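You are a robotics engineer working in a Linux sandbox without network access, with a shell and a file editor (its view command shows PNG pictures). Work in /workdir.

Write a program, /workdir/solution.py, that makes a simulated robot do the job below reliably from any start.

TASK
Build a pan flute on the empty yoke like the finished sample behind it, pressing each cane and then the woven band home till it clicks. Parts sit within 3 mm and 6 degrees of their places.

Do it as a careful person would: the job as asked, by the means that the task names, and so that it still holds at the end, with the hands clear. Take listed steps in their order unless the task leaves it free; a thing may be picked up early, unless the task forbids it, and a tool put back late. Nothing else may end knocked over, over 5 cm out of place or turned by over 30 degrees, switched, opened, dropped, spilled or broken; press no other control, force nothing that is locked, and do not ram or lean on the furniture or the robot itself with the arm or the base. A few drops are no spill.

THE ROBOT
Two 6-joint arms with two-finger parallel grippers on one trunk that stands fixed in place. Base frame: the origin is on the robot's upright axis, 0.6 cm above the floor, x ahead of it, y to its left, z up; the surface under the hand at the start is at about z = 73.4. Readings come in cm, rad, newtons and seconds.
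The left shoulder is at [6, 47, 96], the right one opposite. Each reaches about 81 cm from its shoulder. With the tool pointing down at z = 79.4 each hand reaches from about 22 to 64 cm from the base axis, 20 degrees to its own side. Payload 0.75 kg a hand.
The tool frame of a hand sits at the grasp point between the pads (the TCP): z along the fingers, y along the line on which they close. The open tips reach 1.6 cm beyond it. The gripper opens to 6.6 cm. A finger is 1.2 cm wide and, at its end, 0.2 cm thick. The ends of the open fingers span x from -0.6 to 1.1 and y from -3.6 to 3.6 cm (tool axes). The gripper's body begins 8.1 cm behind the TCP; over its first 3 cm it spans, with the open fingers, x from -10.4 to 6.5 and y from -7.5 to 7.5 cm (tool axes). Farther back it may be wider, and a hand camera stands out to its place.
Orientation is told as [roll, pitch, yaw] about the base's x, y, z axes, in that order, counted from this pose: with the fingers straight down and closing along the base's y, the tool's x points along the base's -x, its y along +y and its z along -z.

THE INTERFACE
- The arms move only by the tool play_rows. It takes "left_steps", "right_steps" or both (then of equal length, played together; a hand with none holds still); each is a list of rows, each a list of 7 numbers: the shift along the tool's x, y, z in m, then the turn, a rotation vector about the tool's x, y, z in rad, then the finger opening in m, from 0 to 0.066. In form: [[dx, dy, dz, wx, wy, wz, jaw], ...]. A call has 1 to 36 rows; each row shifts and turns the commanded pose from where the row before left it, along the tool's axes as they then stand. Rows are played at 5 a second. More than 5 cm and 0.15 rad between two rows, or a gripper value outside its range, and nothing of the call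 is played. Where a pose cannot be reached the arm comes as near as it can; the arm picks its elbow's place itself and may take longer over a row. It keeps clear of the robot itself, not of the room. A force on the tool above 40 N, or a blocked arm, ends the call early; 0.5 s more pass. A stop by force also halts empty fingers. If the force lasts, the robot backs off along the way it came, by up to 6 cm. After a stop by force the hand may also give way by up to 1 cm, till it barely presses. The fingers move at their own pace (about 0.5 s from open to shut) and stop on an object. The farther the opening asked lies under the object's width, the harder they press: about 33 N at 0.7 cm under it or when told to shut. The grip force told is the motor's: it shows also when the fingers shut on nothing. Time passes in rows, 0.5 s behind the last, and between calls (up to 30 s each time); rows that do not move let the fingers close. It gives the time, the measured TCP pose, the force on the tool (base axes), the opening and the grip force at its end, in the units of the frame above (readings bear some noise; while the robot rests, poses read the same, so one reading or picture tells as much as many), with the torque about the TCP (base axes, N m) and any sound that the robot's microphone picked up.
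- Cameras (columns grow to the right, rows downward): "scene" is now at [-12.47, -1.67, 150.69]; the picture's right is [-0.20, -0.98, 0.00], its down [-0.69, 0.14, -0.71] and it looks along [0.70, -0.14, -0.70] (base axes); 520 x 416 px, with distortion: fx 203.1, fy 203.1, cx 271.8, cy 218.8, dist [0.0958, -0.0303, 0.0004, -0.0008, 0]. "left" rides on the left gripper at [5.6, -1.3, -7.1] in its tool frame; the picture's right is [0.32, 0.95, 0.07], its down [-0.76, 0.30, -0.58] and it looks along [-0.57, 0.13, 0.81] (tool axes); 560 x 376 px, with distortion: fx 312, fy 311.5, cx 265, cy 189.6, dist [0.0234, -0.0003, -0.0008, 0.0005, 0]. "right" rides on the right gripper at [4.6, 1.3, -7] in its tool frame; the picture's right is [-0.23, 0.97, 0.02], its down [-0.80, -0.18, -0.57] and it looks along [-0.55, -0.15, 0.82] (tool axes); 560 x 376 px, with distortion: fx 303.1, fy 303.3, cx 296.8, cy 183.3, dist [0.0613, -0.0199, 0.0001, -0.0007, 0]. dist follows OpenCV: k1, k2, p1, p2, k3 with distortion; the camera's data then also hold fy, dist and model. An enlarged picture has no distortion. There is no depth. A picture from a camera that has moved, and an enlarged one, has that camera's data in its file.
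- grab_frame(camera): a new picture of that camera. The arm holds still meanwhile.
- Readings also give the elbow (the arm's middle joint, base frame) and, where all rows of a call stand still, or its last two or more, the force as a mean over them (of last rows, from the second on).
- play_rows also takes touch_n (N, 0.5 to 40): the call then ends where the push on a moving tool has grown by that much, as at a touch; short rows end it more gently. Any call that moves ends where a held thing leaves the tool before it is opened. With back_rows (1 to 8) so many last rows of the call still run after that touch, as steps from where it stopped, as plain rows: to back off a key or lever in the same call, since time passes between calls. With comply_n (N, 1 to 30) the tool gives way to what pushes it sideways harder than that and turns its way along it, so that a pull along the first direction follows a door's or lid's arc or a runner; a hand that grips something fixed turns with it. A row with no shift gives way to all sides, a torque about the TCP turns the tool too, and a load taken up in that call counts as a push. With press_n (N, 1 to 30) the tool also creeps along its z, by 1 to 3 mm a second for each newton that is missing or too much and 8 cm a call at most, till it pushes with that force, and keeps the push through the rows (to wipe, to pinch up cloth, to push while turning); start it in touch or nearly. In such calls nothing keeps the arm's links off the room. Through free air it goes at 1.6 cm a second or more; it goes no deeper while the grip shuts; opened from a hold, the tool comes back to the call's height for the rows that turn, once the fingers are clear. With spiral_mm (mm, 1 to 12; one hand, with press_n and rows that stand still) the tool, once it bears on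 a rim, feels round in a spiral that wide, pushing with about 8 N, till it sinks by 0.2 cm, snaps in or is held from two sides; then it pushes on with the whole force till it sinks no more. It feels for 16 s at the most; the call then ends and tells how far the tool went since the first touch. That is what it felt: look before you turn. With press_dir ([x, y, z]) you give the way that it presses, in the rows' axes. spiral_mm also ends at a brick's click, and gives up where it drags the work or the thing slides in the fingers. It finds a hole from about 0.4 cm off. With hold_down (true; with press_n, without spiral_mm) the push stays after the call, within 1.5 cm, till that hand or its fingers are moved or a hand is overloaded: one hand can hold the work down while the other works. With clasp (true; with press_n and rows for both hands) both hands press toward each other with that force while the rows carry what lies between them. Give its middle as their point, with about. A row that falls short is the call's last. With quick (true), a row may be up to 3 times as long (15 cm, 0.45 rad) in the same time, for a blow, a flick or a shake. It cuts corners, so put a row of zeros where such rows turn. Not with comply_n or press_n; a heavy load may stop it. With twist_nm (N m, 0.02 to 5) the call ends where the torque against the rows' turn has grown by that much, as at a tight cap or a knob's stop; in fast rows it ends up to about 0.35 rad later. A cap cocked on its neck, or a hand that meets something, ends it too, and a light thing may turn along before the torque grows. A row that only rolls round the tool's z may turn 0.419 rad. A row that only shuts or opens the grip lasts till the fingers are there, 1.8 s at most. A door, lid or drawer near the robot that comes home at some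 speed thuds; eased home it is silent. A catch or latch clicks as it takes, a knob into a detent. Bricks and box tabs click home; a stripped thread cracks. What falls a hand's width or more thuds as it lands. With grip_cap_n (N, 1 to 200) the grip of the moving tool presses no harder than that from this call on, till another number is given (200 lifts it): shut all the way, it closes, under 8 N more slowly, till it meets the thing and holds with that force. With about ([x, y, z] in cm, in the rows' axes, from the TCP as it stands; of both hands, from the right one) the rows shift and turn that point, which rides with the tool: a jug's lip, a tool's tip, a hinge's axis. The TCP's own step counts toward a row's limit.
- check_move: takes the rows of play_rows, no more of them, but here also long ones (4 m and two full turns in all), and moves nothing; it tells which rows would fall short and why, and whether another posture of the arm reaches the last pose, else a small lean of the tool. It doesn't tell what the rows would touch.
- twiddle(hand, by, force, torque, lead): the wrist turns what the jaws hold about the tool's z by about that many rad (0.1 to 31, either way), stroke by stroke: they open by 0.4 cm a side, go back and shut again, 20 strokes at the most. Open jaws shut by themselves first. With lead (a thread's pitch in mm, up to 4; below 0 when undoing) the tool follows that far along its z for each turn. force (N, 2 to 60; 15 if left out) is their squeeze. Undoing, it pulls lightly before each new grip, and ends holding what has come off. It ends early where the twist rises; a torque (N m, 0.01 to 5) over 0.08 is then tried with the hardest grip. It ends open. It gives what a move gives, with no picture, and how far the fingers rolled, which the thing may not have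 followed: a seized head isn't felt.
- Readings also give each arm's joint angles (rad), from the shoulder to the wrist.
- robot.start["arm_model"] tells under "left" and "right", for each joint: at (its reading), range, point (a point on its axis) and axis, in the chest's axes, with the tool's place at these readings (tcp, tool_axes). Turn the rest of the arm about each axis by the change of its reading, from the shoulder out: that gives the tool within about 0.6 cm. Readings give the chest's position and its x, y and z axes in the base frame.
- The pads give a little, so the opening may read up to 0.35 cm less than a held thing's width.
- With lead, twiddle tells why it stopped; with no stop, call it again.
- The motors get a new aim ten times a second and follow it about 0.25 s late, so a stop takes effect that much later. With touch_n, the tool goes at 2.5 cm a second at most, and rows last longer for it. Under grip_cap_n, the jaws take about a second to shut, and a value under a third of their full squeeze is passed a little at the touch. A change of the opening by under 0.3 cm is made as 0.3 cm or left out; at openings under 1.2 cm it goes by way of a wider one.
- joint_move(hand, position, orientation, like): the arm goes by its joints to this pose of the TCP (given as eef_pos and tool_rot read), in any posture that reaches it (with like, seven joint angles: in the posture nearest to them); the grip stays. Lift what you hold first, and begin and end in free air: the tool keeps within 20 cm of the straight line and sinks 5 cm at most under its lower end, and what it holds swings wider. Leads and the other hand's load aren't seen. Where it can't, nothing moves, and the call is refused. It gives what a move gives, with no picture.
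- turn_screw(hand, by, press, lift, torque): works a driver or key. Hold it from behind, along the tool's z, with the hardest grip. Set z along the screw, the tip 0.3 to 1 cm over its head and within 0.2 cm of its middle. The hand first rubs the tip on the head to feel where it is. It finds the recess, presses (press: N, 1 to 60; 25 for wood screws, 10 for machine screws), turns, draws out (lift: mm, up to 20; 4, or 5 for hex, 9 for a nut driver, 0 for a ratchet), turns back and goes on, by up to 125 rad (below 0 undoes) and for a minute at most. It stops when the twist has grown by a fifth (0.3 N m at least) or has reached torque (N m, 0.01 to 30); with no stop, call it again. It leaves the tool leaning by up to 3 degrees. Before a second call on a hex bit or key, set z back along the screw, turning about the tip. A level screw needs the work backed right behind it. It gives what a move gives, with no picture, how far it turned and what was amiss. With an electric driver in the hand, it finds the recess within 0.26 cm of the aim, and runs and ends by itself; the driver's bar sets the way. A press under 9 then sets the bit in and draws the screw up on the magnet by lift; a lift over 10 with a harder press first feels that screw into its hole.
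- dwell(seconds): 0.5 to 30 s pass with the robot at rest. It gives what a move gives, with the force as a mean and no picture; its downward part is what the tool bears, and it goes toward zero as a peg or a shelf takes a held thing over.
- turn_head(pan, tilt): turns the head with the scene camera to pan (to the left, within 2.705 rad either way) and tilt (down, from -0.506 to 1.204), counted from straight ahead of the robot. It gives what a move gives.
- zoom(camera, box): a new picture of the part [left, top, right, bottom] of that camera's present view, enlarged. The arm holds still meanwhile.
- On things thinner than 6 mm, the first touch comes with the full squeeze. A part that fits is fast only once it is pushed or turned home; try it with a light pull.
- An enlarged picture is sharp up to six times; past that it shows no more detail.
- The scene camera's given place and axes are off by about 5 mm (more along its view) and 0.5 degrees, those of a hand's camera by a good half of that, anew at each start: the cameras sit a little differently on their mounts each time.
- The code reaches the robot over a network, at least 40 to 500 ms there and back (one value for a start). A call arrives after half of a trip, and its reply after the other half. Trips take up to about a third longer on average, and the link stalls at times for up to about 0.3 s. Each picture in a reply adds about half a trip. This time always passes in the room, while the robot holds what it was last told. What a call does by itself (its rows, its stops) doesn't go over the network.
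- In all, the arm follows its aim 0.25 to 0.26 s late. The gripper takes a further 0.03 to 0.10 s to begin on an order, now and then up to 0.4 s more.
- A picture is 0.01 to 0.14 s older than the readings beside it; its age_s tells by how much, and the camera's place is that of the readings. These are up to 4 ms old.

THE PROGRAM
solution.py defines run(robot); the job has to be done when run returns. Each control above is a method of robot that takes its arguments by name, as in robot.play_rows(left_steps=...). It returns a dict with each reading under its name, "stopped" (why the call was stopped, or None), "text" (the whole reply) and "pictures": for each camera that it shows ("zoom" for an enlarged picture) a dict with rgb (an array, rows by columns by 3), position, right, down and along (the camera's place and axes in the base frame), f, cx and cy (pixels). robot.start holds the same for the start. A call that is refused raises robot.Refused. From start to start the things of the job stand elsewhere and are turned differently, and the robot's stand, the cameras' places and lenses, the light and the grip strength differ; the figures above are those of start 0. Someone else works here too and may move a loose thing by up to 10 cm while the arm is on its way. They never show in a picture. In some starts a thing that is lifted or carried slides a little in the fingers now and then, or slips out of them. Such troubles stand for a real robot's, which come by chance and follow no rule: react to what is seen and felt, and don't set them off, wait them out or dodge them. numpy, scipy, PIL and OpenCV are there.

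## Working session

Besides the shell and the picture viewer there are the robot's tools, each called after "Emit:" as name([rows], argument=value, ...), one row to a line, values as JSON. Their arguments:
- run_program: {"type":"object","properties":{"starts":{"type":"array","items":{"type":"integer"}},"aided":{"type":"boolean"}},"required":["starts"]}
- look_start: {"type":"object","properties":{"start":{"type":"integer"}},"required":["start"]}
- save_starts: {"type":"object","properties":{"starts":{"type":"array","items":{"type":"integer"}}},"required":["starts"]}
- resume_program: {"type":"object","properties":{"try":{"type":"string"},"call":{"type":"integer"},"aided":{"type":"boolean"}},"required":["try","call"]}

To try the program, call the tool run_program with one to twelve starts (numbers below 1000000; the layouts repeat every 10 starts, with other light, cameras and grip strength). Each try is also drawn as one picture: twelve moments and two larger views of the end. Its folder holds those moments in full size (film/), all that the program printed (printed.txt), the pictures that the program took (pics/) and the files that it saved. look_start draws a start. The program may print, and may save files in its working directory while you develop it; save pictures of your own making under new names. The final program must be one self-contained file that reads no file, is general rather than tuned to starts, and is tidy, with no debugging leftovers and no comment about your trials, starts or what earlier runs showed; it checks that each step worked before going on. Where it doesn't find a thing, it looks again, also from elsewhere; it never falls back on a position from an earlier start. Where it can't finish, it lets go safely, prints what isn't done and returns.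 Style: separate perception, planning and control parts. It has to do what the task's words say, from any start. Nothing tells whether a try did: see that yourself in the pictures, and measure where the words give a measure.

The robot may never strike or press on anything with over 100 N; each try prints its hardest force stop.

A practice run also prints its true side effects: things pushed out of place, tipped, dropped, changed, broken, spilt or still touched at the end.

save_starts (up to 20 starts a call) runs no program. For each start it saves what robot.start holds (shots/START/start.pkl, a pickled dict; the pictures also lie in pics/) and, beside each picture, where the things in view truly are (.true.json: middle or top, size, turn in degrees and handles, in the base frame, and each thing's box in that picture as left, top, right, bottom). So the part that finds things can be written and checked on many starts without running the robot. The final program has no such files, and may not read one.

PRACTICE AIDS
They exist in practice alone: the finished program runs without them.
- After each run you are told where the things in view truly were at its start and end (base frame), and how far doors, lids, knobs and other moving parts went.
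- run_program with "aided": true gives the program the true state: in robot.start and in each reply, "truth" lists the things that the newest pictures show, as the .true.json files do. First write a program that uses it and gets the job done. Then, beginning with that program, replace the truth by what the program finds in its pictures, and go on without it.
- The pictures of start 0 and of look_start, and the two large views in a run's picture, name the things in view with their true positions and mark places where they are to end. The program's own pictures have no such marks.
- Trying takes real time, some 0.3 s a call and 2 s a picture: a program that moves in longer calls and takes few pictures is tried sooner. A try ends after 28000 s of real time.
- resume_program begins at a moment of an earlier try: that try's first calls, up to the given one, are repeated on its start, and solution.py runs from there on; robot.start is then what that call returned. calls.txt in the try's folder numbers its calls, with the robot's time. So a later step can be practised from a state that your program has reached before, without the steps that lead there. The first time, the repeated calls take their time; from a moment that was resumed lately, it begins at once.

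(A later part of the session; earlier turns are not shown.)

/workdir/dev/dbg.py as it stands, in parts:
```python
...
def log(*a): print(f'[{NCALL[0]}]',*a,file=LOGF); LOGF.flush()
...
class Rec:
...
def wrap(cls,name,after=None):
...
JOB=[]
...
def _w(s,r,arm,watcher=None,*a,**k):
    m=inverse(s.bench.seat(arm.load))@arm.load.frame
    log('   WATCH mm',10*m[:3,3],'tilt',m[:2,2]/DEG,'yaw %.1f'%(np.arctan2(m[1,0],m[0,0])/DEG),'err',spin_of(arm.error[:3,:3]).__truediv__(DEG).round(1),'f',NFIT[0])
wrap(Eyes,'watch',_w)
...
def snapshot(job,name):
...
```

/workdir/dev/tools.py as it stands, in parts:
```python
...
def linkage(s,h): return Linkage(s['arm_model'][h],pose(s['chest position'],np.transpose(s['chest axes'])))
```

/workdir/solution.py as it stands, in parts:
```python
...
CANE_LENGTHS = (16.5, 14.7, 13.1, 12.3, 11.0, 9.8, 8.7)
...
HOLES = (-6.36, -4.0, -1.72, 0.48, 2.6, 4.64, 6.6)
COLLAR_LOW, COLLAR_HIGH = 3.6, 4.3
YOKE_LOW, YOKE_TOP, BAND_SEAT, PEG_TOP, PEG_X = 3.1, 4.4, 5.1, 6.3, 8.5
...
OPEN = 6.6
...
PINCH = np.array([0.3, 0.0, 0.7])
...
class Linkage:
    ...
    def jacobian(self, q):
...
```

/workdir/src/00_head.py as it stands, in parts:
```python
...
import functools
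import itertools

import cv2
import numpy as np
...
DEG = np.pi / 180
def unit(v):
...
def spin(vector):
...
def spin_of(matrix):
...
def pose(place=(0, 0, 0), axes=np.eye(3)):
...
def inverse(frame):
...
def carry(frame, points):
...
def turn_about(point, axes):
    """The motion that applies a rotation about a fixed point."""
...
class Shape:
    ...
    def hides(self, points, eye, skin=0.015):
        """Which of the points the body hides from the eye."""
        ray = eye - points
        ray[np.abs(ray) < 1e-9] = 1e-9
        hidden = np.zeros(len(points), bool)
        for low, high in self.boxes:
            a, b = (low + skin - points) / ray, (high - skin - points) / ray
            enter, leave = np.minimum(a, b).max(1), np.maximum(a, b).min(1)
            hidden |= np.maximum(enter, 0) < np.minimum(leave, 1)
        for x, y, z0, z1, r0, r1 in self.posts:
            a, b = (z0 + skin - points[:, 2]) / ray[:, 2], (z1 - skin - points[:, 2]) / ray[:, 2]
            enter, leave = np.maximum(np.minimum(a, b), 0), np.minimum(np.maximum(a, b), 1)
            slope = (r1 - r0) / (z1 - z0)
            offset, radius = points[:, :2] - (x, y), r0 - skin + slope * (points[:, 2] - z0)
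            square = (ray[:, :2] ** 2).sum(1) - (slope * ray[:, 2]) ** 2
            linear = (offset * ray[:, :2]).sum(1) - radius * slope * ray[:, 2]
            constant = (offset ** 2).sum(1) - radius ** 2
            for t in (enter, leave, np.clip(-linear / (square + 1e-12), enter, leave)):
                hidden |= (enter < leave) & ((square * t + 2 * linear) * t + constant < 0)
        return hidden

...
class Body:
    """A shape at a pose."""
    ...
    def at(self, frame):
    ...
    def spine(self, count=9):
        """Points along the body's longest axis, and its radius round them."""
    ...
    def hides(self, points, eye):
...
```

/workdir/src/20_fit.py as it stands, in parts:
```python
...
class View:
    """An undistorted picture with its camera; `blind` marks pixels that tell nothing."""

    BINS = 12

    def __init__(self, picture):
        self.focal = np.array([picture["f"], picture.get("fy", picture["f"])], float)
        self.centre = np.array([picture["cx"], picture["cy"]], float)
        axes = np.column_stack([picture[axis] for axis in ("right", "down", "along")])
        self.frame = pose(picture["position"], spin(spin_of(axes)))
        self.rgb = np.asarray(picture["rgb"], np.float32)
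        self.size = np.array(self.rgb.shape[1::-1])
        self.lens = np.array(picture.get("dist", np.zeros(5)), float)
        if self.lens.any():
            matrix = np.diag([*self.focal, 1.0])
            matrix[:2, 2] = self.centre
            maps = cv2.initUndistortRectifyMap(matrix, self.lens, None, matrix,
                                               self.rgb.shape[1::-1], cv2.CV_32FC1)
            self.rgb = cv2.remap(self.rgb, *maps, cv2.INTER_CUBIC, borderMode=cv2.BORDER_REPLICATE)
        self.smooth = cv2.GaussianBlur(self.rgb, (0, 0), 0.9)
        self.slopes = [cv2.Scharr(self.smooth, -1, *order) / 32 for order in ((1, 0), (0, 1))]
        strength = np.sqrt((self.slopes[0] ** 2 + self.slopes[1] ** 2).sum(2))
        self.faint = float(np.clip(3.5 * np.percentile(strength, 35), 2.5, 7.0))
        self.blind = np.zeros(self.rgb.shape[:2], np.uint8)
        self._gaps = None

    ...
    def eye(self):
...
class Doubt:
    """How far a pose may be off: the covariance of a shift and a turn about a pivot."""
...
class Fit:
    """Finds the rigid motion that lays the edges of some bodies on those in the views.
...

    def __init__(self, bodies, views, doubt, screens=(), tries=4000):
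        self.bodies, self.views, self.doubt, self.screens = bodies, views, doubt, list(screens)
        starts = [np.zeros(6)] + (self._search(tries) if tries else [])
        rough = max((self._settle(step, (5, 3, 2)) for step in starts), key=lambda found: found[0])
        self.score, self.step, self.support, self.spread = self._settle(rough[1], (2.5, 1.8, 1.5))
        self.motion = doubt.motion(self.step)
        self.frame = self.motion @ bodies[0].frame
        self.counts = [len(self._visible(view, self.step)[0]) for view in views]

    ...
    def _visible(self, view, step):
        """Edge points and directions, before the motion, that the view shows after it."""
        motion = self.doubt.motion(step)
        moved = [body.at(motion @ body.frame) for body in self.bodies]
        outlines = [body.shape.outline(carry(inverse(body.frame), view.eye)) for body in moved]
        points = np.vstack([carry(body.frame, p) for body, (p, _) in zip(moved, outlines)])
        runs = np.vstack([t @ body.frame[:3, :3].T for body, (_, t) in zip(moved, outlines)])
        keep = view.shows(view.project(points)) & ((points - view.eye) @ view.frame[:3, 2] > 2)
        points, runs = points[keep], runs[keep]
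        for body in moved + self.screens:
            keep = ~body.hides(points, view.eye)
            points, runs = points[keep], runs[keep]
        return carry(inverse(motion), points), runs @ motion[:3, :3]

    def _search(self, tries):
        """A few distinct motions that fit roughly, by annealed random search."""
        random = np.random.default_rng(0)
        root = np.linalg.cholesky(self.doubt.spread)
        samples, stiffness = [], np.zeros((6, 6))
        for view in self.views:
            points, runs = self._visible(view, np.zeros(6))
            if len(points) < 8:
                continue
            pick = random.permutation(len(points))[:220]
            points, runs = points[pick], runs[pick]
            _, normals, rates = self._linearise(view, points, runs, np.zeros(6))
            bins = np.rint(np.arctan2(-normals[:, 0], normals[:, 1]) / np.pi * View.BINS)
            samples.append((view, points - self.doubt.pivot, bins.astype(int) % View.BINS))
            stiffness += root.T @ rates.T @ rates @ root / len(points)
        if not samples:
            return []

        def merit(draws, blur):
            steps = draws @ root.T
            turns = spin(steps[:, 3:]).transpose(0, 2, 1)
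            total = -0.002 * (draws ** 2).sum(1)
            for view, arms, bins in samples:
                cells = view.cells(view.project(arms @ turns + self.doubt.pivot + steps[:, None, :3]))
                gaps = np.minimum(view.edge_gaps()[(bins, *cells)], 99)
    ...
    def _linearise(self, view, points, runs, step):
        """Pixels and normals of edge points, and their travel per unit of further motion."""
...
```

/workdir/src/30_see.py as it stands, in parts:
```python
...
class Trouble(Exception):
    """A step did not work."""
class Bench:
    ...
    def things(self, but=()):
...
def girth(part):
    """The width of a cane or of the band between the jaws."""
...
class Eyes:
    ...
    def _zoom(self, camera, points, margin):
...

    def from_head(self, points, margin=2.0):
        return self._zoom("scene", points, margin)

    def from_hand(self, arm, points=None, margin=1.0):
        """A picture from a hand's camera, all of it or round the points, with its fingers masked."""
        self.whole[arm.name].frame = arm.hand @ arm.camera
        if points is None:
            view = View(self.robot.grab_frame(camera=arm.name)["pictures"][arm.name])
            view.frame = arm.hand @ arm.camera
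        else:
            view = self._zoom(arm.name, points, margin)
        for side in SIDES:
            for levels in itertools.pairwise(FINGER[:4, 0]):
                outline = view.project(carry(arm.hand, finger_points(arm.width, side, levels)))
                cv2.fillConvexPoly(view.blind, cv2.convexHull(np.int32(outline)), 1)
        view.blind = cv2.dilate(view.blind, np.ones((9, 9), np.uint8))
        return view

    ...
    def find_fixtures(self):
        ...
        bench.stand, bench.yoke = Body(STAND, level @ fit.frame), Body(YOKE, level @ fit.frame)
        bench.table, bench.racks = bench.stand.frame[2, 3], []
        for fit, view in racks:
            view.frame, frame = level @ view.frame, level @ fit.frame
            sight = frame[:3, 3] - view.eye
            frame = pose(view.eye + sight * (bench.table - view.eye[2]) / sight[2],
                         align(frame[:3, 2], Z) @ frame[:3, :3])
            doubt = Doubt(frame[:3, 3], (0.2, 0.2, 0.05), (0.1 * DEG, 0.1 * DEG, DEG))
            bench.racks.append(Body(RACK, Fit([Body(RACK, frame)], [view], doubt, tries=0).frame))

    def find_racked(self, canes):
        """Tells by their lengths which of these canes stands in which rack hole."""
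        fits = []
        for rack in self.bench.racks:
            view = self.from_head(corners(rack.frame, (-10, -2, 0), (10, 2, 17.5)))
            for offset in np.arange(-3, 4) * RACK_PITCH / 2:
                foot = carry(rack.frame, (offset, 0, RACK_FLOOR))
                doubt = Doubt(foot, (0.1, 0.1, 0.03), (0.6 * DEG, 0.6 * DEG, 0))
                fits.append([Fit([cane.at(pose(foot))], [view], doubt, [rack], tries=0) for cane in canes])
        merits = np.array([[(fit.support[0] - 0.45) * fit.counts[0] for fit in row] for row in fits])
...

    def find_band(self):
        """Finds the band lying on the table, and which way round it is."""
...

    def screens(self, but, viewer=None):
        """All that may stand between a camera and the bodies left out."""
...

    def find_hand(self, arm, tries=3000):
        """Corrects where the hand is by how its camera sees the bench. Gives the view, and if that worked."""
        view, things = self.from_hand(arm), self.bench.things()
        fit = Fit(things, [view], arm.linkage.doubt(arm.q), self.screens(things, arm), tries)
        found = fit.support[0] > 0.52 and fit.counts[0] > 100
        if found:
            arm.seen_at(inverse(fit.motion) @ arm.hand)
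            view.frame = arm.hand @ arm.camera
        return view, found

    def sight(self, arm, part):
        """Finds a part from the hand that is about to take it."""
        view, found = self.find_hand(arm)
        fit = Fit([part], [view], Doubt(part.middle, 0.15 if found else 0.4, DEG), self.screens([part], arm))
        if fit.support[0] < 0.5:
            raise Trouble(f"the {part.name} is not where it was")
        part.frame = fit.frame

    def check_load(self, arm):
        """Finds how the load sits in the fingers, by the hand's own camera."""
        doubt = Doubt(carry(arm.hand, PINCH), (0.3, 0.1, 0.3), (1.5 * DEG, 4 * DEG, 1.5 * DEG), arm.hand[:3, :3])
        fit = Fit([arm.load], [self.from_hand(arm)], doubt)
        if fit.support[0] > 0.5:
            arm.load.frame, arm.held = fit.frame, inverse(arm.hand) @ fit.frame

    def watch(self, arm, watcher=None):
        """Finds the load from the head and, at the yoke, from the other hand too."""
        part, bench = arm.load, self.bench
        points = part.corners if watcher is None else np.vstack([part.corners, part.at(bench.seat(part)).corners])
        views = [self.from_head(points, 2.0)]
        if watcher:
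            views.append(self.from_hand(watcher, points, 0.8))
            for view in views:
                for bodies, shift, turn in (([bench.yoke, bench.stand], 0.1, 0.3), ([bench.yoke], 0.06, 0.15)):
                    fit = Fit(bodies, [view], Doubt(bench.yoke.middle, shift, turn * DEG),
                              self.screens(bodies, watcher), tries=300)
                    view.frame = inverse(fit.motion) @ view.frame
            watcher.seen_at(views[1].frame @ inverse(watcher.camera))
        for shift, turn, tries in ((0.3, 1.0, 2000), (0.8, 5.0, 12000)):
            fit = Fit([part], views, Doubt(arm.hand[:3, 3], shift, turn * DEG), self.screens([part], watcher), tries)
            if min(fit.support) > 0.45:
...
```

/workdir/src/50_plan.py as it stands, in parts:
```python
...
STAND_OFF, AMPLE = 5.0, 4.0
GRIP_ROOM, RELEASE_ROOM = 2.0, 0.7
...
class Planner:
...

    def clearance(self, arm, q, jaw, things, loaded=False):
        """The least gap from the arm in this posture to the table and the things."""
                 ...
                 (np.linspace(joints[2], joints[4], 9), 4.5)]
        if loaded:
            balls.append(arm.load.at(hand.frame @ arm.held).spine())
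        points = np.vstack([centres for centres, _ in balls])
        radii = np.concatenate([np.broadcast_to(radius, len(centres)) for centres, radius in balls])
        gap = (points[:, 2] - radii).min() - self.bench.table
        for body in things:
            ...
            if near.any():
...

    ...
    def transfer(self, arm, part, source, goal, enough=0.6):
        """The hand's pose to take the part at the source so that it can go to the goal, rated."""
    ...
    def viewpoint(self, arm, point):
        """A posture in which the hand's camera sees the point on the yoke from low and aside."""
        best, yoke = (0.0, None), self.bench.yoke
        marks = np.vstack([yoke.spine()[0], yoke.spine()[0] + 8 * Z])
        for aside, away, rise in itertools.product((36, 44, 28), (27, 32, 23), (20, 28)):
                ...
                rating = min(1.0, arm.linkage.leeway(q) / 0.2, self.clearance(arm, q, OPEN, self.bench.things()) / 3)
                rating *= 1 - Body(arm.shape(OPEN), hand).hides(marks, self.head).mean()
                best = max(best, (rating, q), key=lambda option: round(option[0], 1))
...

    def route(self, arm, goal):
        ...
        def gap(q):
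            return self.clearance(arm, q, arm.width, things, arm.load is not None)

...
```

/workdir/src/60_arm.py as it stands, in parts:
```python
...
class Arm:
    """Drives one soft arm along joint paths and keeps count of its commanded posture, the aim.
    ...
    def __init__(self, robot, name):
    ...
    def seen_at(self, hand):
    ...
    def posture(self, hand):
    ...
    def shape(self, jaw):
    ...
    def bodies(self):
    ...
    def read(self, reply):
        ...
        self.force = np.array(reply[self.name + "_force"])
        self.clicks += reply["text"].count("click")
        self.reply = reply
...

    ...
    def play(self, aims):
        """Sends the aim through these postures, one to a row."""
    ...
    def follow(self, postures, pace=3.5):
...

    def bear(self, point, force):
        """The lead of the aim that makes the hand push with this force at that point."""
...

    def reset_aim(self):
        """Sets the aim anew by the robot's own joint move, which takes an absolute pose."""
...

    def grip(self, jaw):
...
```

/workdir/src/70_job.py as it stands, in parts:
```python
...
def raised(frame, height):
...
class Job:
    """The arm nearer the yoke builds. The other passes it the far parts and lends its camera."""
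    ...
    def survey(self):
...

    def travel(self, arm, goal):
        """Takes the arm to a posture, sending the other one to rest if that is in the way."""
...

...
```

View /workdir/dev/m.png

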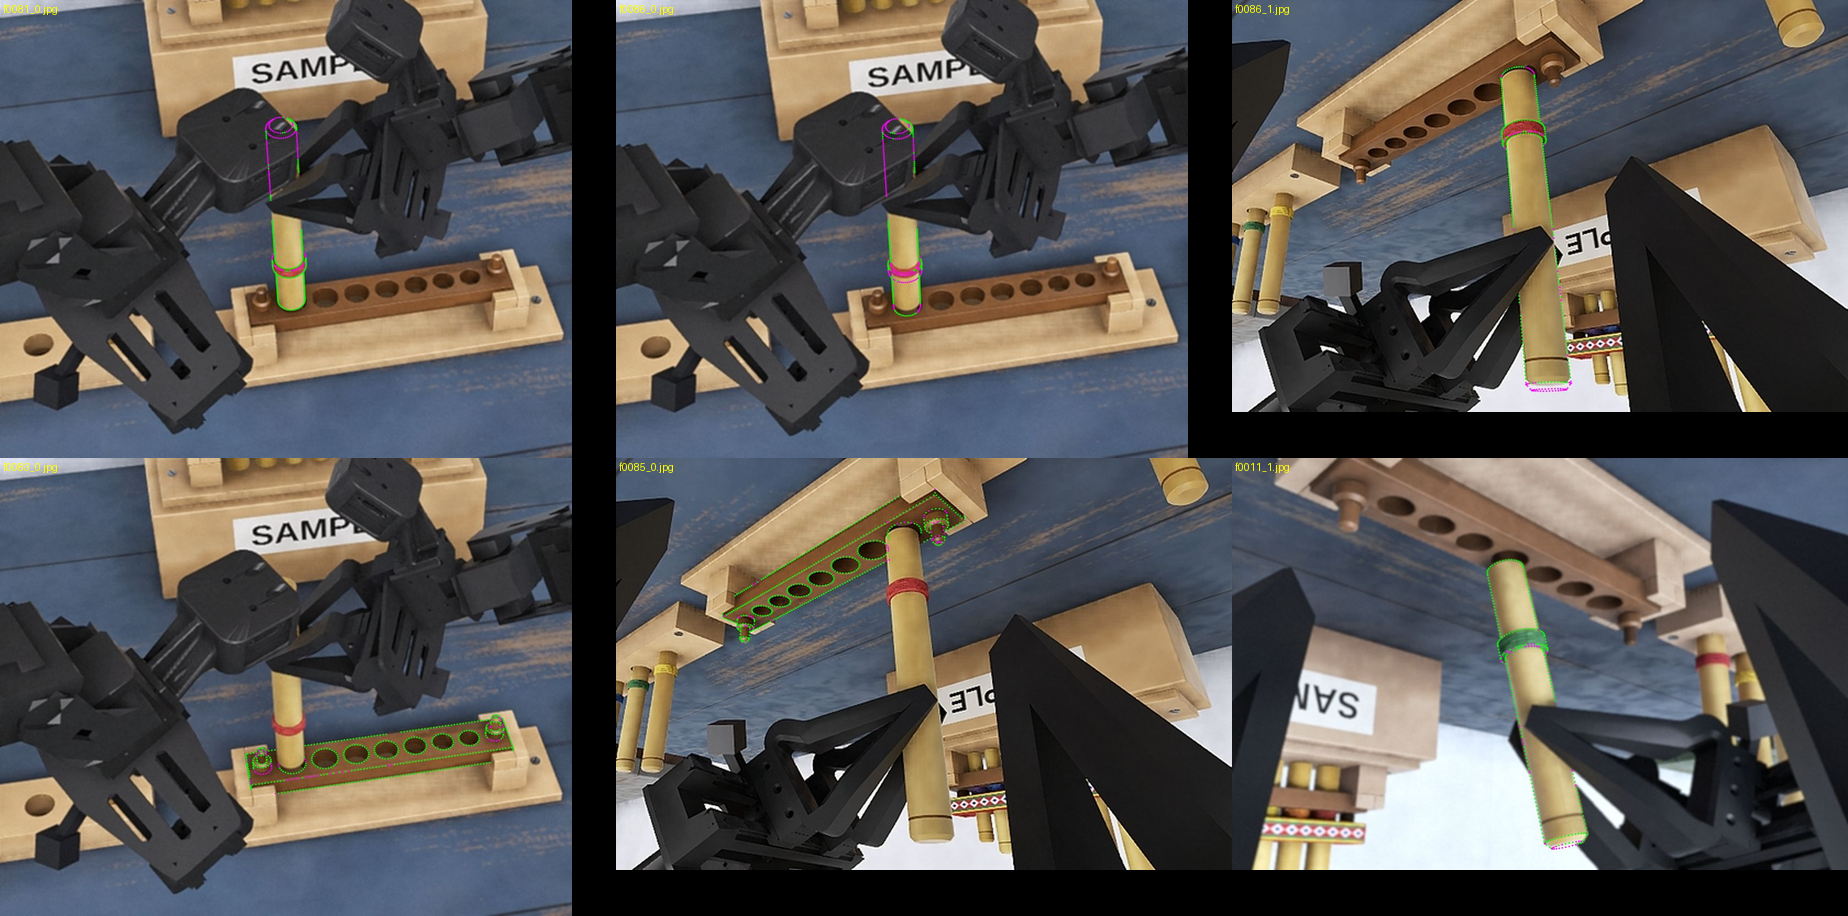

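```bash
cd /workdir && python3 - <<'EOF'
p='/workdir/src/20_fit.py'; s=open(p).read()
s=s.replace('''    """An undistorted picture with its camera; `blind` marks pixels that tell nothing."""
''','''    """An undistorted picture with its camera.

    blind: marks the pixels that tell nothing; screens: the bodies that may hide others in it.
    """
''')
s=s.replace('''        self.blind = np.zeros(self.rgb.shape[:2], np.uint8)
''','''        self.blind, self.screens = np.zeros(self.rgb.shape[:2], np.uint8), []
''')
s=s.replace('''    def __init__(self, bodies, views, doubt, screens=(), tries=4000):
        self.bodies, self.views, self.doubt, self.screens = bodies, views, doubt, list(screens)''','''    def __init__(self, bodies, views, doubt, tries=4000):
        self.bodies, self.views, self.doubt = bodies, views, doubt''')
s=s.replace('''        for body in moved + self.screens:
''','''        for body in moved + [screen for screen in view.screens if screen not in self.bodies]:
''')
s=s.replace('''            pick = random.permutation(len(points))[:220]
            points, runs = points[pick], runs[pick]
            _, normals, rates = self._linearise(view, points, runs, np.zeros(6))
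            bins = np.rint(np.arctan2(-normals[:, 0], normals[:, 1]) / np.pi * View.BINS)
            samples.append((view, points - self.doubt.pivot, bins.astype(int) % View.BINS))
            stiffness += root.T @ rates.T @ rates @ root / len(points)''','''            _, normals, rates = self._linearise(view, points, runs, np.zeros(6))
            bins = np.rint(np.arctan2(-normals[:, 0], normals[:, 1]) / np.pi * View.BINS).astype(int) % View.BINS
            rare_first = np.argsort(random.random(len(bins)) * np.bincount(bins)[bins])
            pick = rare_first[:np.clip(len(bins) // 3, 60, 220)]
            samples.append((view, points[pick] - self.doubt.pivot, bins[pick]))
            stiffness += root.T @ rates[pick].T @ rates[pick] @ root / len(pick)''')
open(p,'w').write(s)

p='/workdir/src/00_head.py'; s=open(p).read()
s=s.replace('''        hidden = np.zeros(len(points), bool)
        for low, high in self.boxes:
            a, b = (low + skin - points) / ray, (high - skin - points) / ray
            enter, leave = np.minimum(a, b).max(1), np.maximum(a, b).min(1)
            hidden |= np.maximum(enter, 0) < np.minimum(leave, 1)
''','''        hidden = np.zeros(len(points), bool)

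        def crosses(low, high):
            a, b = (low + skin - points) / ray, (high - skin - points) / ray
            return np.maximum(np.minimum(a, b).max(1), 0) < np.minimum(np.maximum(a, b).min(1), 1)

        if not crosses(self.low, self.high).any():
            return hidden
        for box in self.boxes:
            hidden |= crosses(*box)
''')
open(p,'w').write(s)

p='/workdir/src/30_see.py'; s=open(p).read()
s=s.replace('''    def from_head(self, points, margin=2.0):
        return self._zoom("scene", points, margin)
''','''    def _screens(self, viewer=None):
        return self.bench.things() + [body for arm in self.arms if arm is not viewer for body in arm.bodies()]

    def from_head(self, points, margin=2.0):
        view = self._zoom("scene", points, margin)
        view.screens = self._screens()
        return view
''')
s=s.replace('''        view.blind = cv2.dilate(view.blind, np.ones((9, 9), np.uint8))
''','''        view.blind, view.screens = cv2.dilate(view.blind, np.ones((9, 9), np.uint8)), self._screens(arm)
''')
s=s.replace("[view], doubt, [rack], tries=0)","[view], doubt, tries=0)")
s=s[:s.index("    def screens(self, but")]+'''    def find_hand(self, arm, tries=3000):
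        """Corrects where the hand is by how its camera sees the bench. Gives the view, and if that worked."""
        view = self.from_hand(arm)
        fit = Fit(self.bench.things(), [view], arm.linkage.doubt(arm.q), tries)
        found = fit.support[0] > 0.52 and fit.counts[0] > 100
        if found:
            arm.seen_at(inverse(fit.motion) @ arm.hand)
            view.frame = arm.hand @ arm.camera
        return view, found

    def sight(self, arm, part):
        """Finds a part from the hand that is about to take it."""
        view, found = self.find_hand(arm)
        fit = Fit([part], [view], Doubt(part.middle, 0.25 if found else 0.4, DEG))
        if fit.support[0] < 0.5:
            raise Trouble(f"the {part.name} is not where it was")
        part.frame = fit.frame

    def yoke_views(self, watcher, points):
        """Pictures round the points from the head and from a hand, both set right by the stand."""
        views = [self.from_head(points, 2.0), self.from_hand(watcher, points, 1.2)]
        for view in views:
            fit = Fit([self.bench.yoke, self.bench.stand], [view], Doubt(self.bench.yoke.middle, 0.1, 0.2 * DEG), 0)
            view.frame = inverse(fit.motion) @ view.frame
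        watcher.seen_at(views[1].frame @ inverse(watcher.camera))
        return views

    def watch(self, arm, watcher=None):
        """Finds how the load sits in the hand, from the head and, at the yoke, from the other hand too."""
        part = arm.load
        if watcher:
            views = self.yoke_views(watcher, np.vstack([part.corners, part.at(self.bench.seat(part)).corners]))
        else:
            views = [self.from_head(part.corners), self.from_hand(arm)]
        for scale, tries in ((1, 3000), (3, 20000)):
            slide = scale * np.array([(0.3, 0.05, 0.3), (0.4 * DEG, 2.5 * DEG, 0.4 * DEG)])
            doubt = Doubt(carry(arm.hand, PINCH), *slide, arm.hand[:3, :3]) + arm.linkage.doubt(arm.q)
            fit = Fit([part], views[:2 if watcher else 1], doubt, tries)
            if min(fit.support) > 0.55:
                part.frame, arm.held = fit.frame, inverse(arm.hand) @ fit.frame
                return
        raise Trouble(f"the {part.name} is not seen in the hand")

    def inspect(self, part, watcher):
        """Finds a part that was left on the yoke, and gives its pose relative to its seat."""
        seat = self.bench.seat(part)
        fit = Fit([part], self.yoke_views(watcher, part.corners), Doubt(seat[:3, 3], (0.1, 0.1, 0.3), 1.5 * DEG))
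        if max(fit.support) < 0.55:
            raise Trouble(f"the {part.name} is not seen on the yoke")
        part.frame = fit.frame
        return inverse(seat) @ fit.frame


'''
s=s.replace("views = [self.from_head(part.corners), self.from_hand(arm)]","views = [self.from_head(part.corners)]").replace("views[:2 if watcher else 1]","views")
open(p,'w').write(s)

p='/workdir/src/50_plan.py'; s=open(p).read()
s=s.replace("marks = np.vstack([yoke.spine()[0], yoke.spine()[0] + 8 * Z])","marks = np.vstack([yoke.spine()[0] + height * Z for height in (0, 7, 14)])")
s=s.replace("rating *= 1 - Body(arm.shape(OPEN), hand).hides(marks, self.head).mean()","rating /= 1 + 3 * Body(arm.shape(OPEN), hand).hides(marks, self.head).mean()")
open(p,'w').write(s)

p='/workdir/src/60_arm.py'; s=open(p).read()
s=s.replace('''        self.clicks += reply["text"].count("click")''','''        self.clicks += len(re.findall("heard:.*(snap|click)", reply["text"]))''')
a=s.index("    def bear("); b=s.index("    def reset_aim(")
s=s[:a]+'''    def press(self, point, most):
        """Pushes straight down on the point, harder and harder, till it clicks or the hand slips."""
        lead = self.linkage.jacobian(self.q).T @ np.r_[-Z, np.cross(Z, point - self.hand[:3, 3])] / self.STIFFNESS
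        relaxed, clicks, top = self.aim, self.clicks, self.hand[2, 3]
        for force in np.arange(6.0, most, 4.0):
            self.play(np.linspace(self.aim, relaxed + force * lead, 4)[1:])
            if self.clicks > clicks or top - self.hand[2, 3] > 0.8:
                break
        self.play([self.aim + 3 * lead] * 3 + list(np.linspace(self.aim, relaxed, 3)))

'''+s[b:]
open(p,'w').write(s)
p='/workdir/src/00_head.py'; s=open(p).read(); s=s.replace("import itertools\n","import itertools\nimport re\n"); open(p,'w').write(s)

p='/workdir/src/70_job.py'; s=open(p).read()
s=s[:s.index("    def travel(")]+'''    def travel(self, arm, goal, onward=()):
        """Takes the arm to a posture. The other arm goes to rest if it is in the way of that or of the onward poses."""
        postures = [goal, *map(arm.posture, onward)]
        if any(q is None for q in postures):
            raise Trouble(f"the {arm.name} arm cannot reach there")
        other = self.arms[arm is self.arms[0]]
        room = min(self.planner.clearance(arm, q, arm.width, other.bodies(), arm.load, table=False) for q in postures)
        route = self.planner.route(arm, goal) if room > 2.5 else None
        if route is None and np.abs(other.q - other.rest).max() > 0.1:
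            self.travel(other, other.rest)
            route = self.planner.route(arm, goal)
        if route is None:
            raise Trouble(f"no clear way for the {arm.name} arm")
        arm.follow(route)

    def pick(self, arm, part, hand):
        hold = inverse(part.frame) @ hand
        arm.jaw, arm.error = girth(part) + GRIP_ROOM, np.eye(4)
        self.travel(arm, arm.posture(hand @ pose(-STAND_OFF * Z)), [hand, raised(hand, 4.5)])
        self.eyes.sight(arm, part)
        arm.slide(part.frame @ hold)
        for _ in range(3):
            if np.linalg.norm((part.frame @ hold - arm.hand)[:3, 3]) < 0.17:
                break
            arm.slide(part.frame @ hold)
        arm.grip(0.0)
        if not -0.5 < arm.width - girth(part) < 0.25:
            raise Trouble(f"the grip missed the {part.name}")
        arm.load, arm.held = part, inverse(arm.hand) @ part.frame
        arm.slide(raised(arm.hand, 4.5))
        arm.error = np.eye(4)

    def placing(self, arm, frame):
        turned = self.planner.placing(arm, arm.load, frame, inverse(arm.held))[1]
        if turned is None:
            raise Trouble(f"the {arm.load.name} cannot be placed by this grip")
        return turned

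    def release(self, arm):
        part, arm.load = arm.load, None
        arm.grip(girth(part) + RELEASE_ROOM)
        arm.slide(arm.hand @ pose(-4 * Z))

    def put(self, arm, spot):
        """Stands the load on the table."""
        spot = self.placing(arm, spot)
        self.travel(arm, arm.posture(raised(spot, 2.5) @ inverse(arm.held)))
        self.eyes.watch(arm)
        self.touch_down(arm, spot @ inverse(arm.held))
        arm.jaw = girth(arm.load) + GRIP_ROOM
        self.release(arm)

    def touch_down(self, arm, hand):
        """Lowers the hand through this pose in short steps, till it falls behind them."""
        for height in np.arange(0.6, -1.6, -0.3):
            arm.slide(raised(hand, height))
            if height < 0.5 and arm.hand[2, 3] - hand[2, 3] - height > 0.22:
                return
        raise Trouble("nothing was felt under the hand")

    def post_helper(self):
        """Brings the helper's camera to where it watches the yoke."""
        if self.post is None or np.abs(self.helper.q - self.post).max() > 0.01:
            self.helper.jaw, self.helper.error = OPEN, np.eye(4)
            self.travel(self.helper, self.planner.viewpoint(self.helper, self.bench.yoke.middle + 6 * Z))
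            self.eyes.find_hand(self.helper)
            self.post = self.helper.q

    def enter(self, cane, seat):
        """Dips the leaning cane's rim into its hole, draws it against the wall and rights it there."""
        arm, axes = self.builder, self.bench.yoke.frame[:3, :3]
        mouth, low = raised(seat, COLLAR_LOW), axes @ unit(np.array([-0.5 * arm.side, -1, 0]))

        def leaning(lean, shift, height):
            tilt = turn_about(mouth[:3, 3], spin(np.cross(Z, low) * lean * DEG))
            return pose(shift * low + height * Z) @ tilt @ mouth

        arm.slide(leaning(9, -0.1, 1.6) @ inverse(arm.held))
        for _ in range(4):
            arm.slide(leaning(9, -0.15, 0.7) @ inverse(arm.held), 0.5)
            self.eyes.watch(arm, self.helper)
            if np.linalg.norm((cane.frame - leaning(9, -0.15, 0))[:2, 3]) < 0.17:
                break
        path = [arm.posture(leaning(*stage) @ inverse(arm.held))
                for stage in ((9, -0.15, -0.25), (9, 0.3, -0.4), (4, 0.2, -0.65), (0, 0, -0.9))]
        arm.follow(path[:2], 0.2)
        arm.follow(path[2:], 0.8)
        self.eyes.watch(arm, self.helper)
        return (inverse(mouth) @ cane.frame)[2, 3] < -0.3

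    def insert(self, cane):
        arm = self.builder
        seat, back = self.placing(arm, self.bench.seat(cane)), -arm.side * self.bench.yoke.frame[:3, 0]
        above = pose(1.2 * back + (COLLAR_LOW + 3.2) * Z) @ seat
        self.travel(arm, arm.posture(above @ inverse(arm.held)))
        self.post_helper()
        for _ in range(4):
            self.eyes.watch(arm, self.helper)
            if self.enter(cane, seat):
                break
            arm.slide(above @ inverse(arm.held))
        else:
            raise Trouble(f"the {cane.name} does not go into its hole")
        for _ in range(2):
            arm.slide(seat @ inverse(arm.held), 0.5)
        arm.press(seat[:3, 3], 20)
        self.release(arm)

    def thread(self, band):
        """Lowers the band over the canes, setting it straight by sight at each stage."""
        arm = self.builder
        seat, top = self.placing(arm, self.bench.seat(band)), YOKE_TOP - COLLAR_LOW + CANE_LENGTHS[0] - BAND_SEAT
        self.travel(arm, arm.posture(raised(seat, top + 2.5) @ inverse(arm.held)))
        self.post_helper()
        self.eyes.watch(arm, self.helper)
        for _ in range(4):
            arm.slide(raised(seat, top + 0.6) @ inverse(arm.held), 0.5)
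            self.eyes.watch(arm, self.helper)
            if np.linalg.norm(carry(band.frame - seat, HOLES[0] * X)[:2]) < 0.12:
                break
        for height in (top - 1.2, top - 2.8, top - 4.9, top - 7.2, 2.0, 0.0):
            arm.slide(raised(seat, height) @ inverse(arm.held), 0.3)
            self.eyes.watch(arm, self.helper)
            if band.frame[2, 3] - seat[2, 3] > height + 0.9:
                raise Trouble("the band is caught")
        arm.press(arm.hand[:3, 3], 20)
        self.release(arm)

    def fetch(self, part):
        """Gets the part into the builder's hand, by way of the table if need be."""
        for _ in range(3):
            rating, hand = self.planner.transfer(self.builder, part, part.frame, self.bench.seat(part))
            better, relay = self.planner.relay(self.builder, part) if rating < 0.35 else (0, None)
            if hand is not None and better < rating + 0.1:
                return self.pick(self.builder, part, hand)
            if relay is None:
                break
            arm, hand, spot = relay
            self.pick(arm, part, hand)
            self.put(arm, spot)
        raise Trouble(f"no way was found to take the {part.name}")

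    def mount(self, part):
        if part is self.bench.band:
            self.travel(self.helper, self.helper.rest)
            self.eyes.find_band()
        self.fetch(part)
        (self.thread if part is self.bench.band else self.insert)(part)
        self.eyes.inspect(part, self.helper)
        self.bench.seated.append(part)


'''
open(p,'w').write(s)
p='/workdir/src/50_plan.py'; s=open(p).read()
s=s.replace("def clearance(self, arm, q, jaw, things, loaded=False):","def clearance(self, arm, q, jaw, things, load=None, table=True):")
s=s.replace('''        if loaded:
            balls.append(arm.load.at(''','''        if load:
            balls.append(load.at(''').replace("arm.load is not None)","arm.load)")
s=s.replace("gap = (points[:, 2] - radii).min() - self.bench.table","gap = (points[:, 2] - radii).min() - self.bench.table if table else AMPLE")
open(p,'w').write(s)
p='/workdir/dev/dbg.py'; s=open(p).read()
s=s.replace(",'err',spin_of(arm.error[:3,:3]).__truediv__(DEG).round(1),'f',NFIT[0])",",'pinch',carry(inverse(arm.held),PINCH).round(1),'f',NFIT[0])")
s+='''wrap(Eyes,'inspect',lambda s,m,p,w:log('   INSPECT',p.name,10*m[:3,3],'tilt',m[:2,2]/DEG,'f',NFIT[0]))
_P=Arm.press
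def _press(s,*a,**k):
    h=s.hand; n=NCALL[0]; r=_P(s,*a,**k); log('   PRESS calls',NCALL[0]-n,'moved',10*(s.hand-h)[:3,3]); return r
Arm.press=_press
'''
open(p,'w').write(s)
EOF
cat > dev/t_all.py <<'EOF'
def run(robot):
    robot=Rec(robot); job=Job(robot); JOB.append(job)
    try:
        job.survey(); b=job.bench
        for part in b.canes[::-job.builder.side]+[b.band]:
            snapshot(job,part.name.split()[0]); job.mount(part)
        snapshot(job,'end')
    except Exception: log(traceback.format_exc()[-700:]); print(traceback.format_exc()[-100:])
    log('cpu',time.process_time())
EOF
cat src/*.py dev/dbg.py dev/t_all.py > solution.py
```

```text
(no output)
```

Emit:
run_program(starts=[0,7,9,25], aided=true)

```text
start 0: the program ran to its end; ended at 184 s after 97 calls; force stops 0; side effects: none; picture: runs/014_start0/film.png
truly, at the start (base frame, cm): red-banded cane middle [52.4, 9.4, 82.2], turned -91.0 degrees; orange-banded cane middle [52.5, 19.8, 81.3], turned -91.0 degrees; yellow-banded cane middle [52.0, -36.8, 80.5], turned -91.0 degrees; green-banded cane middle [51.9, -42.0, 80.1], turned -91.0 degrees; teal-banded cane middle [52.5, 14.6, 79.4], turned -91.0 degrees; blue-banded cane middle [51.9, -47.2, 78.8], turned -91.0 degrees; purple-banded cane middle [52.4, 4.2, 78.3], turned -91.0 degrees; woven band middle [34.4, -28.9, 74.2], turned 87.0 degrees; flute yoke middle [51.2, -15.0, 78.1], turned -91.0 degrees
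truly, at the end (base frame, cm): red-banded cane middle [51.2, -8.6, 82.6], turned -96.0 degrees; orange-banded cane middle [37.2, -6.0, 80.8], turned -90.0 degrees; yellow-banded cane middle [52.0, -36.8, 80.5], turned -91.0 degrees; green-banded cane middle [51.9, -42.0, 80.1], turned -91.0 degrees; teal-banded cane middle [52.5, 14.6, 79.4], turned -91.0 degrees; blue-banded cane middle [51.9, -47.2, 78.8], turned -91.0 degrees; purple-banded cane middle [52.4, 4.2, 78.3], turned -91.0 degrees; woven band middle [34.4, -28.9, 74.2], turned 87.0 degrees; flute yoke middle [51.2, -15.0, 78.1], turned -90.0 degrees; finished sample flute middle [80.2, -15.3, 91.6], turned -91.0 degrees
 Trouble(f"no clear way for the {arm.name} arm")
<run_path>.Trouble: no clear way for the right arm

start 7: the program ran to its end; ended at 86 s after 41 calls; force stops 0; side effects: flute cane is still touched; picture: runs/014_start7/film.png
truly, at the start (base frame, cm): red-banded cane middle [54.0, 7.9, 83.4], turned -88.0 degrees; orange-banded cane middle [55.4, -38.3, 82.5], turned -88.0 degrees; yellow-banded cane middle [54.1, 2.7, 81.7], turned -88.0 degrees; green-banded cane middle [55.8, -48.7, 81.3], turned -88.0 degrees; teal-banded cane middle [53.8, 13.1, 80.6], turned -88.0 degrees; blue-banded cane middle [55.6, -43.5, 80.0], turned -88.0 degrees; purple-banded cane middle [53.6, 18.3, 79.5], turned -88.0 degrees; woven band middle [45.4, -26.0, 75.4], turned -88.0 degrees; flute yoke middle [53.7, -16.5, 79.3], turned -88.0 degrees
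truly, at the end (base frame, cm): red-banded cane middle [54.0, 8.0, 87.8], turned -89.0 degrees; orange-banded cane middle [55.4, -38.3, 82.5], turned -88.0 degrees; yellow-banded cane middle [54.1, 2.7, 81.7], turned -88.0 degrees; green-banded cane middle [55.8, -48.7, 81.3], turned -88.0 degrees; teal-banded cane middle [53.8, 13.1, 80.6], turned -88.0 degrees; blue-banded cane middle [55.6, -43.5, 80.0], turned -88.0 degrees; purple-banded cane middle [53.6, 18.3, 79.5], turned -88.0 degrees; woven band middle [45.4, -26.0, 75.4], turned -88.0 degrees; flute yoke middle [53.7, -16.5, 79.3], turned -88.0 degrees; finished sample flute middle [82.7, -15.6, 92.8], turned -88.0 degrees
e Trouble(f"no clear way for the {arm.name} arm")
<run_path>.Trouble: no clear way for the left arm

start 9: the program ran to its end; ended at 192 s after 85 calls; force stops 0; side effects: flute cane is still touched; picture: runs/014_start9/film.png
truly, at the start (base frame, cm): red-banded cane middle [60.4, -27.7, 82.7], turned -87.0 degrees; orange-banded cane middle [57.4, 23.7, 81.8], turned -87.0 degrees; yellow-banded cane middle [60.7, -32.8, 81.0], turned -87.0 degrees; green-banded cane middle [56.8, 34.0, 80.6], turned -87.0 degrees; teal-banded cane middle [57.1, 28.8, 80.0], turned -87.0 degrees; blue-banded cane middle [57.7, 18.5, 79.4], turned -87.0 degrees; purple-banded cane middle [60.1, -22.5, 78.8], turned -87.0 degrees; woven band middle [49.6, -25.1, 74.8], turned -88.0 degrees
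truly, at the end (base frame, cm): red-banded cane middle [57.5, 5.6, 83.1], turned 19.0 degrees; orange-banded cane middle [43.5, -1.0, 85.6], turned 168.0 degrees; yellow-banded cane middle [60.7, -32.8, 81.0], turned -87.0 degrees; green-banded cane middle [56.8, 34.0, 80.6], turned -87.0 degrees; teal-banded cane middle [57.1, 28.8, 80.0], turned -87.0 degrees; blue-banded cane middle [57.7, 18.5, 79.4], turned -87.0 degrees; purple-banded cane middle [60.1, -22.5, 78.8], turned -87.0 degrees; woven band middle [49.6, -25.1, 74.8], turned -88.0 degrees; flute yoke middle [57.8, -0.7, 78.7], turned -87.0 degrees; finished sample flute middle [86.7, 0.9, 92.1], turned -87.0 degrees
} cannot be placed by this grip")
<run_path>.Trouble: the orange cane cannot be placed by this grip

start 25: the program ran to its end; ended at 445 s after 206 calls; force stops 0; side effects: none; picture: runs/014_start25/film.png
truly, at the start (base frame, cm): red-banded cane middle [61.5, 30.1, 82.2], turned -90.0 degrees; orange-banded cane middle [61.5, 40.5, 81.3], turned -90.0 degrees; yellow-banded cane middle [61.5, 35.3, 80.5], turned -90.0 degrees; green-banded cane middle [61.5, 45.7, 80.1], turned -90.0 degrees; teal-banded cane middle [61.7, -16.1, 79.5], turned -90.0 degrees; blue-banded cane middle [61.7, -10.9, 78.9], turned -90.0 degrees; purple-banded cane middle [61.7, -21.3, 78.3], turned -90.0 degrees; woven band middle [39.3, -3.1, 74.3], turned -131.0 degrees
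truly, at the end (base frame, cm): red-banded cane middle [61.5, 30.1, 82.2], turned -90.0 degrees; orange-banded cane middle [61.5, 40.5, 81.3], turned -90.0 degrees; yellow-banded cane middle [61.5, 35.3, 80.5], turned -90.0 degrees; green-banded cane middle [60.6, 10.4, 80.5], turned -96.0 degrees; teal-banded cane middle [60.6, 8.3, 79.9], turned -37.0 degrees; blue-banded cane middle [60.6, 6.2, 79.3], turned -3.0 degrees; purple-banded cane middle [60.6, 4.3, 78.7], turned -31.0 degrees; woven band middle [39.3, -3.1, 74.3], turned -131.0 degrees; flute yoke middle [60.6, 10.9, 78.2], turned -90.0 degrees; finished sample flute middle [89.6, 11.0, 91.6], turned -90.0 degrees
ble(f"the {part.name} is not where it was")
<run_path>.Trouble: the yellow cane is not where it was
```

```bash
cd /workdir; for d in runs/014*; do echo == $d; grep -v "> travel\|^  File\|^    [a-z~]*[ (.~]\|calibrate\|SNAP" $d/dbg.txt | cut -c1-150 | tail -32; done
```

```text
== runs/014_start0
[58]    WATCH mm [-1.69  0.48 36.98] tilt [-0.84  0.99] yaw 89.9 pinch [ 0.   0.2 10.5] f 28
[61]    WATCH mm [10.31 -1.11 52.83] tilt [ 2.53 -1.34] yaw 90.1 pinch [ 0.1  0.1 10.6] f 31
[61] > enter red cane  t=118
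[65]    WATCH mm [-2.62  0.3  44.52] tilt [ 4.21 -7.69] yaw 89.5 pinch [ 0.   0.1 10.6] f 34
[68]    WATCH mm [ 0.08  1.23 42.53] tilt [ 4.07 -8.03] yaw 89.9 pinch [ 0.   0.2 10.6] f 37
[72]    WATCH mm [-0.24  1.68 25.16] tilt [ 0.82 -1.18] yaw 89.6 pinch [ 0.1  0.2 10.6] f 40
[77]    TEXT heard: snap
[78]    PRESS calls 4 moved [-0.35 -0.59 -2.4 ]
[78] > release right t=144
[79]    grip right 2.6 -> 2.62 0.0
[82]    INSPECT red cane [0.07 0.68 0.75] tilt [0.01 0.19] f 43
[82] > mount orange cane t=148
[82] > fetch orange cane t=148
[82]    transfer right orange cane none
[82]    transfer right orange cane 0.79 at [ 0.  -0.   7.8] lean 60 az -20 q [ 1.26  0.86  1.42 -1.11  1.3   2.2 ]
[82]    transfer left orange cane 0.89 at [0.  0.  7.8] lean 60 az -100 q [ 0.19  0.87  1.36  1.17  1.24 -2.16]
[82] > pick left orange cane  t=148
[87]    grip left 0.0 -> 1.63 33.4
[88] > put left  t=164
[90]    WATCH mm [ -48.11 -140.51   20.22] tilt [ 0.42 -0.04] yaw 90.0 pinch [ 0.1 -0.1  7.8] f 46
[90] > touch_down left  t=168
[94] > release left t=174
[95]    grip left 2.52 -> 2.54 0.1
[96]    transfer right orange cane 0.79 at [-0.  -0.   7.8] lean 61 az -21 q [ 1.26  0.86  1.42 -1.11  1.3   2.19]
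[96] > pick right orange cane  t=177
[97] )
    r=f(s,*a,**k)
    r=f(s,*a,**k)
    r=f(s,*a,**k)
<run_path>.Trouble: no clear way for the right arm

[97] cpu 22.716327373
== runs/014_start25
[170]    INSPECT teal cane [-0.28  0.35  0.72] tilt [0.18 0.02] f 70
[170] > mount green cane t=374
[170] > fetch green cane t=374
[170]    transfer left green cane 0.72 at [-0.   0.  10.5] lean 60 az -70 q [-0.34  0.85  1.29  1.23  1.26 -2.03]
[170] > pick left green cane  t=374
[175]    grip left 0.0 -> 1.48 33.1
[176] > insert green cane t=391
[177] > post_helper t=397
[179]    WATCH mm [-8.91 -3.09 68.86] tilt [-1.85  0.71] yaw 80.0 pinch [ 0.2  0.1 10.5] f 75
[179] > enter green cane  t=397
[183]    WATCH mm [-2.06  1.5  41.75] tilt [-3.82 -7.9 ] yaw 80.3 pinch [ 0.2  0.1 10.4] f 78
[186]    WATCH mm [ 1.3   4.77 46.7 ] tilt [-4.28 -8.83] yaw 80.0 pinch [ 0.2  0.2 10.4] f 81
[189]    WATCH mm [ 1.46 -0.42 42.54] tilt [-4.03 -7.83] yaw 80.1 pinch [ 0.3  0.2 10.4] f 84
[192]    WATCH mm [ 0.73  1.36 42.85] tilt [-3.78 -7.88] yaw 80.2 pinch [ 0.3  0.1 10.4] f 87
[196]    WATCH mm [ 0.3   0.29 26.46] tilt [ 0.59 -0.19] yaw 79.6 pinch [ 0.2  0.1 10.5] f 90
[199]    TEXT heard: snap
[200]    PRESS calls 2 moved [-0.11 -0.09 -2.07]
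[200] > release left t=433
[201]    grip left 2.36 -> 2.38 0.1
[204]    INSPECT green cane [0.08 0.13 1.32] tilt [0.11 0.22] f 93
[204] > mount yellow cane t=437
[204] > fetch yellow cane t=437
[204]    transfer left yellow cane 0.68 at [-0.   0.  10.5] lean 50 az -90 q [-0.11  0.93  1.03  0.98  1.38 -1.87]
[204] > pick left yellow cane  t=437
[206]     fit 95 sight yellow cane 1 sup [0.] [0] step [0. 0. 0.] [0. 0. 0.]
[206]                                       ~~~~~~~~~^^^^^^
    r=f(s,*a,**k)
    r=f(s,*a,**k)
    r=f(s,*a,**k)
<run_path>.Trouble: the yellow cane is not where it was

[206] cpu 38.547730933
== runs/014_start7
[0] > survey t=0
[34] > mount red cane t=70
[34] > fetch red cane t=70
[34]    transfer right red cane 0.20 at [ 0.   0.  10.5] lean 60 az 82 q [ 0.69  1.12  0.7   1.07  0.72 -1.38]
[34]    transfer right red cane 0.94 at [-0.   0.   7.8] lean 60 az -18 q [ 1.22  0.8   1.47 -1.17  1.21  2.18]
[34]    transfer left red cane 0.78 at [0.  0.  7.8] lean 70 az 2 q [ 0.95  0.88  1.44 -1.72  0.91  2.25]
[34] > pick left red cane  t=70
[40]    grip left 0.0 -> 1.72 33.0
[41] > put left  t=86
[41]  g
    r=f(s,*a,**k)
    r=f(s,*a,**k)
    r=f(s,*a,**k)
    r=f(s,*a,**k)
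<run_path>.Trouble: no clear way for the left arm

[41] cpu 15.040541429
== runs/014_start9
[46]    WATCH mm [11.76  2.12 79.09] tilt [ 1.33 -1.81] yaw -169.2 pinch [ 0.3 -0.2  9.9] f 16
[46] > enter red cane  t=100
[50]    WATCH mm [-2.29  1.5  45.05] tilt [ 4.03 -8.14] yaw -169.8 pinch [ 0.4 -0.2  9.9] f 19
[54]    WATCH mm [ 0.29  1.14 25.88] tilt [ 0.03 -0.97] yaw -170.0 pinch [ 0.3 -0.3  9.8] f 22
[58]    TEXT heard: snap
[59]    PRESS calls 3 moved [ 0.31  0.46 -2.06]
[59] > release right t=127
[60]    grip right 2.6 -> 2.62 0.1
[63]    INSPECT red cane [0.04 1.19 0.69] tilt [-0.16 -0.19] f 25
[63] > mount orange cane t=130
[63] > fetch orange cane t=130
[63]    transfer right orange cane none
[63]    transfer right orange cane 0.45 at [-0.   0.  10.5] lean 70 az 104 q [ 0.58  0.87  1.38  1.49  1.08 -2.18]
[63]    transfer left orange cane 0.85 at [0.  0.  7.8] lean 70 az 4 q [ 0.68  0.7   1.89 -2.2   0.81  2.71]
[63] > pick left orange cane  t=130
[67]    grip left 0.0 -> 1.67 33.2
[68] > put left  t=142
[72]    WATCH mm [  32.64 -135.29   21.18] tilt [ 0.33 -1.15] yaw -10.3 pinch [ 0.1 -0.1  7.7] f 28
[72] > touch_down left  t=160
[77] > release left t=168
[78]    grip left 2.52 -> 2.51 0.1
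[79]    transfer right orange cane 0.45 at [ 0.   0.  10.5] lean 69 az 104 q [ 0.58  0.87  1.38  1.48  1.08 -2.17]
[79] > pick right orange cane  t=171
[84]    grip right 0.0 -> 1.63 33.5
[85] > insert orange cane t=192
[85]            ~~~~~~~~~^^^^^^
    r=f(s,*a,**k)
    r=f(s,*a,**k)
    seat, back = self.placing(arm, self.bench.seat(cane)), -arm.side * self.bench.yoke.frame[:3, 0]
<run_path>.Trouble: the orange cane cannot be placed by this grip

[85] cpu 18.857235836
```

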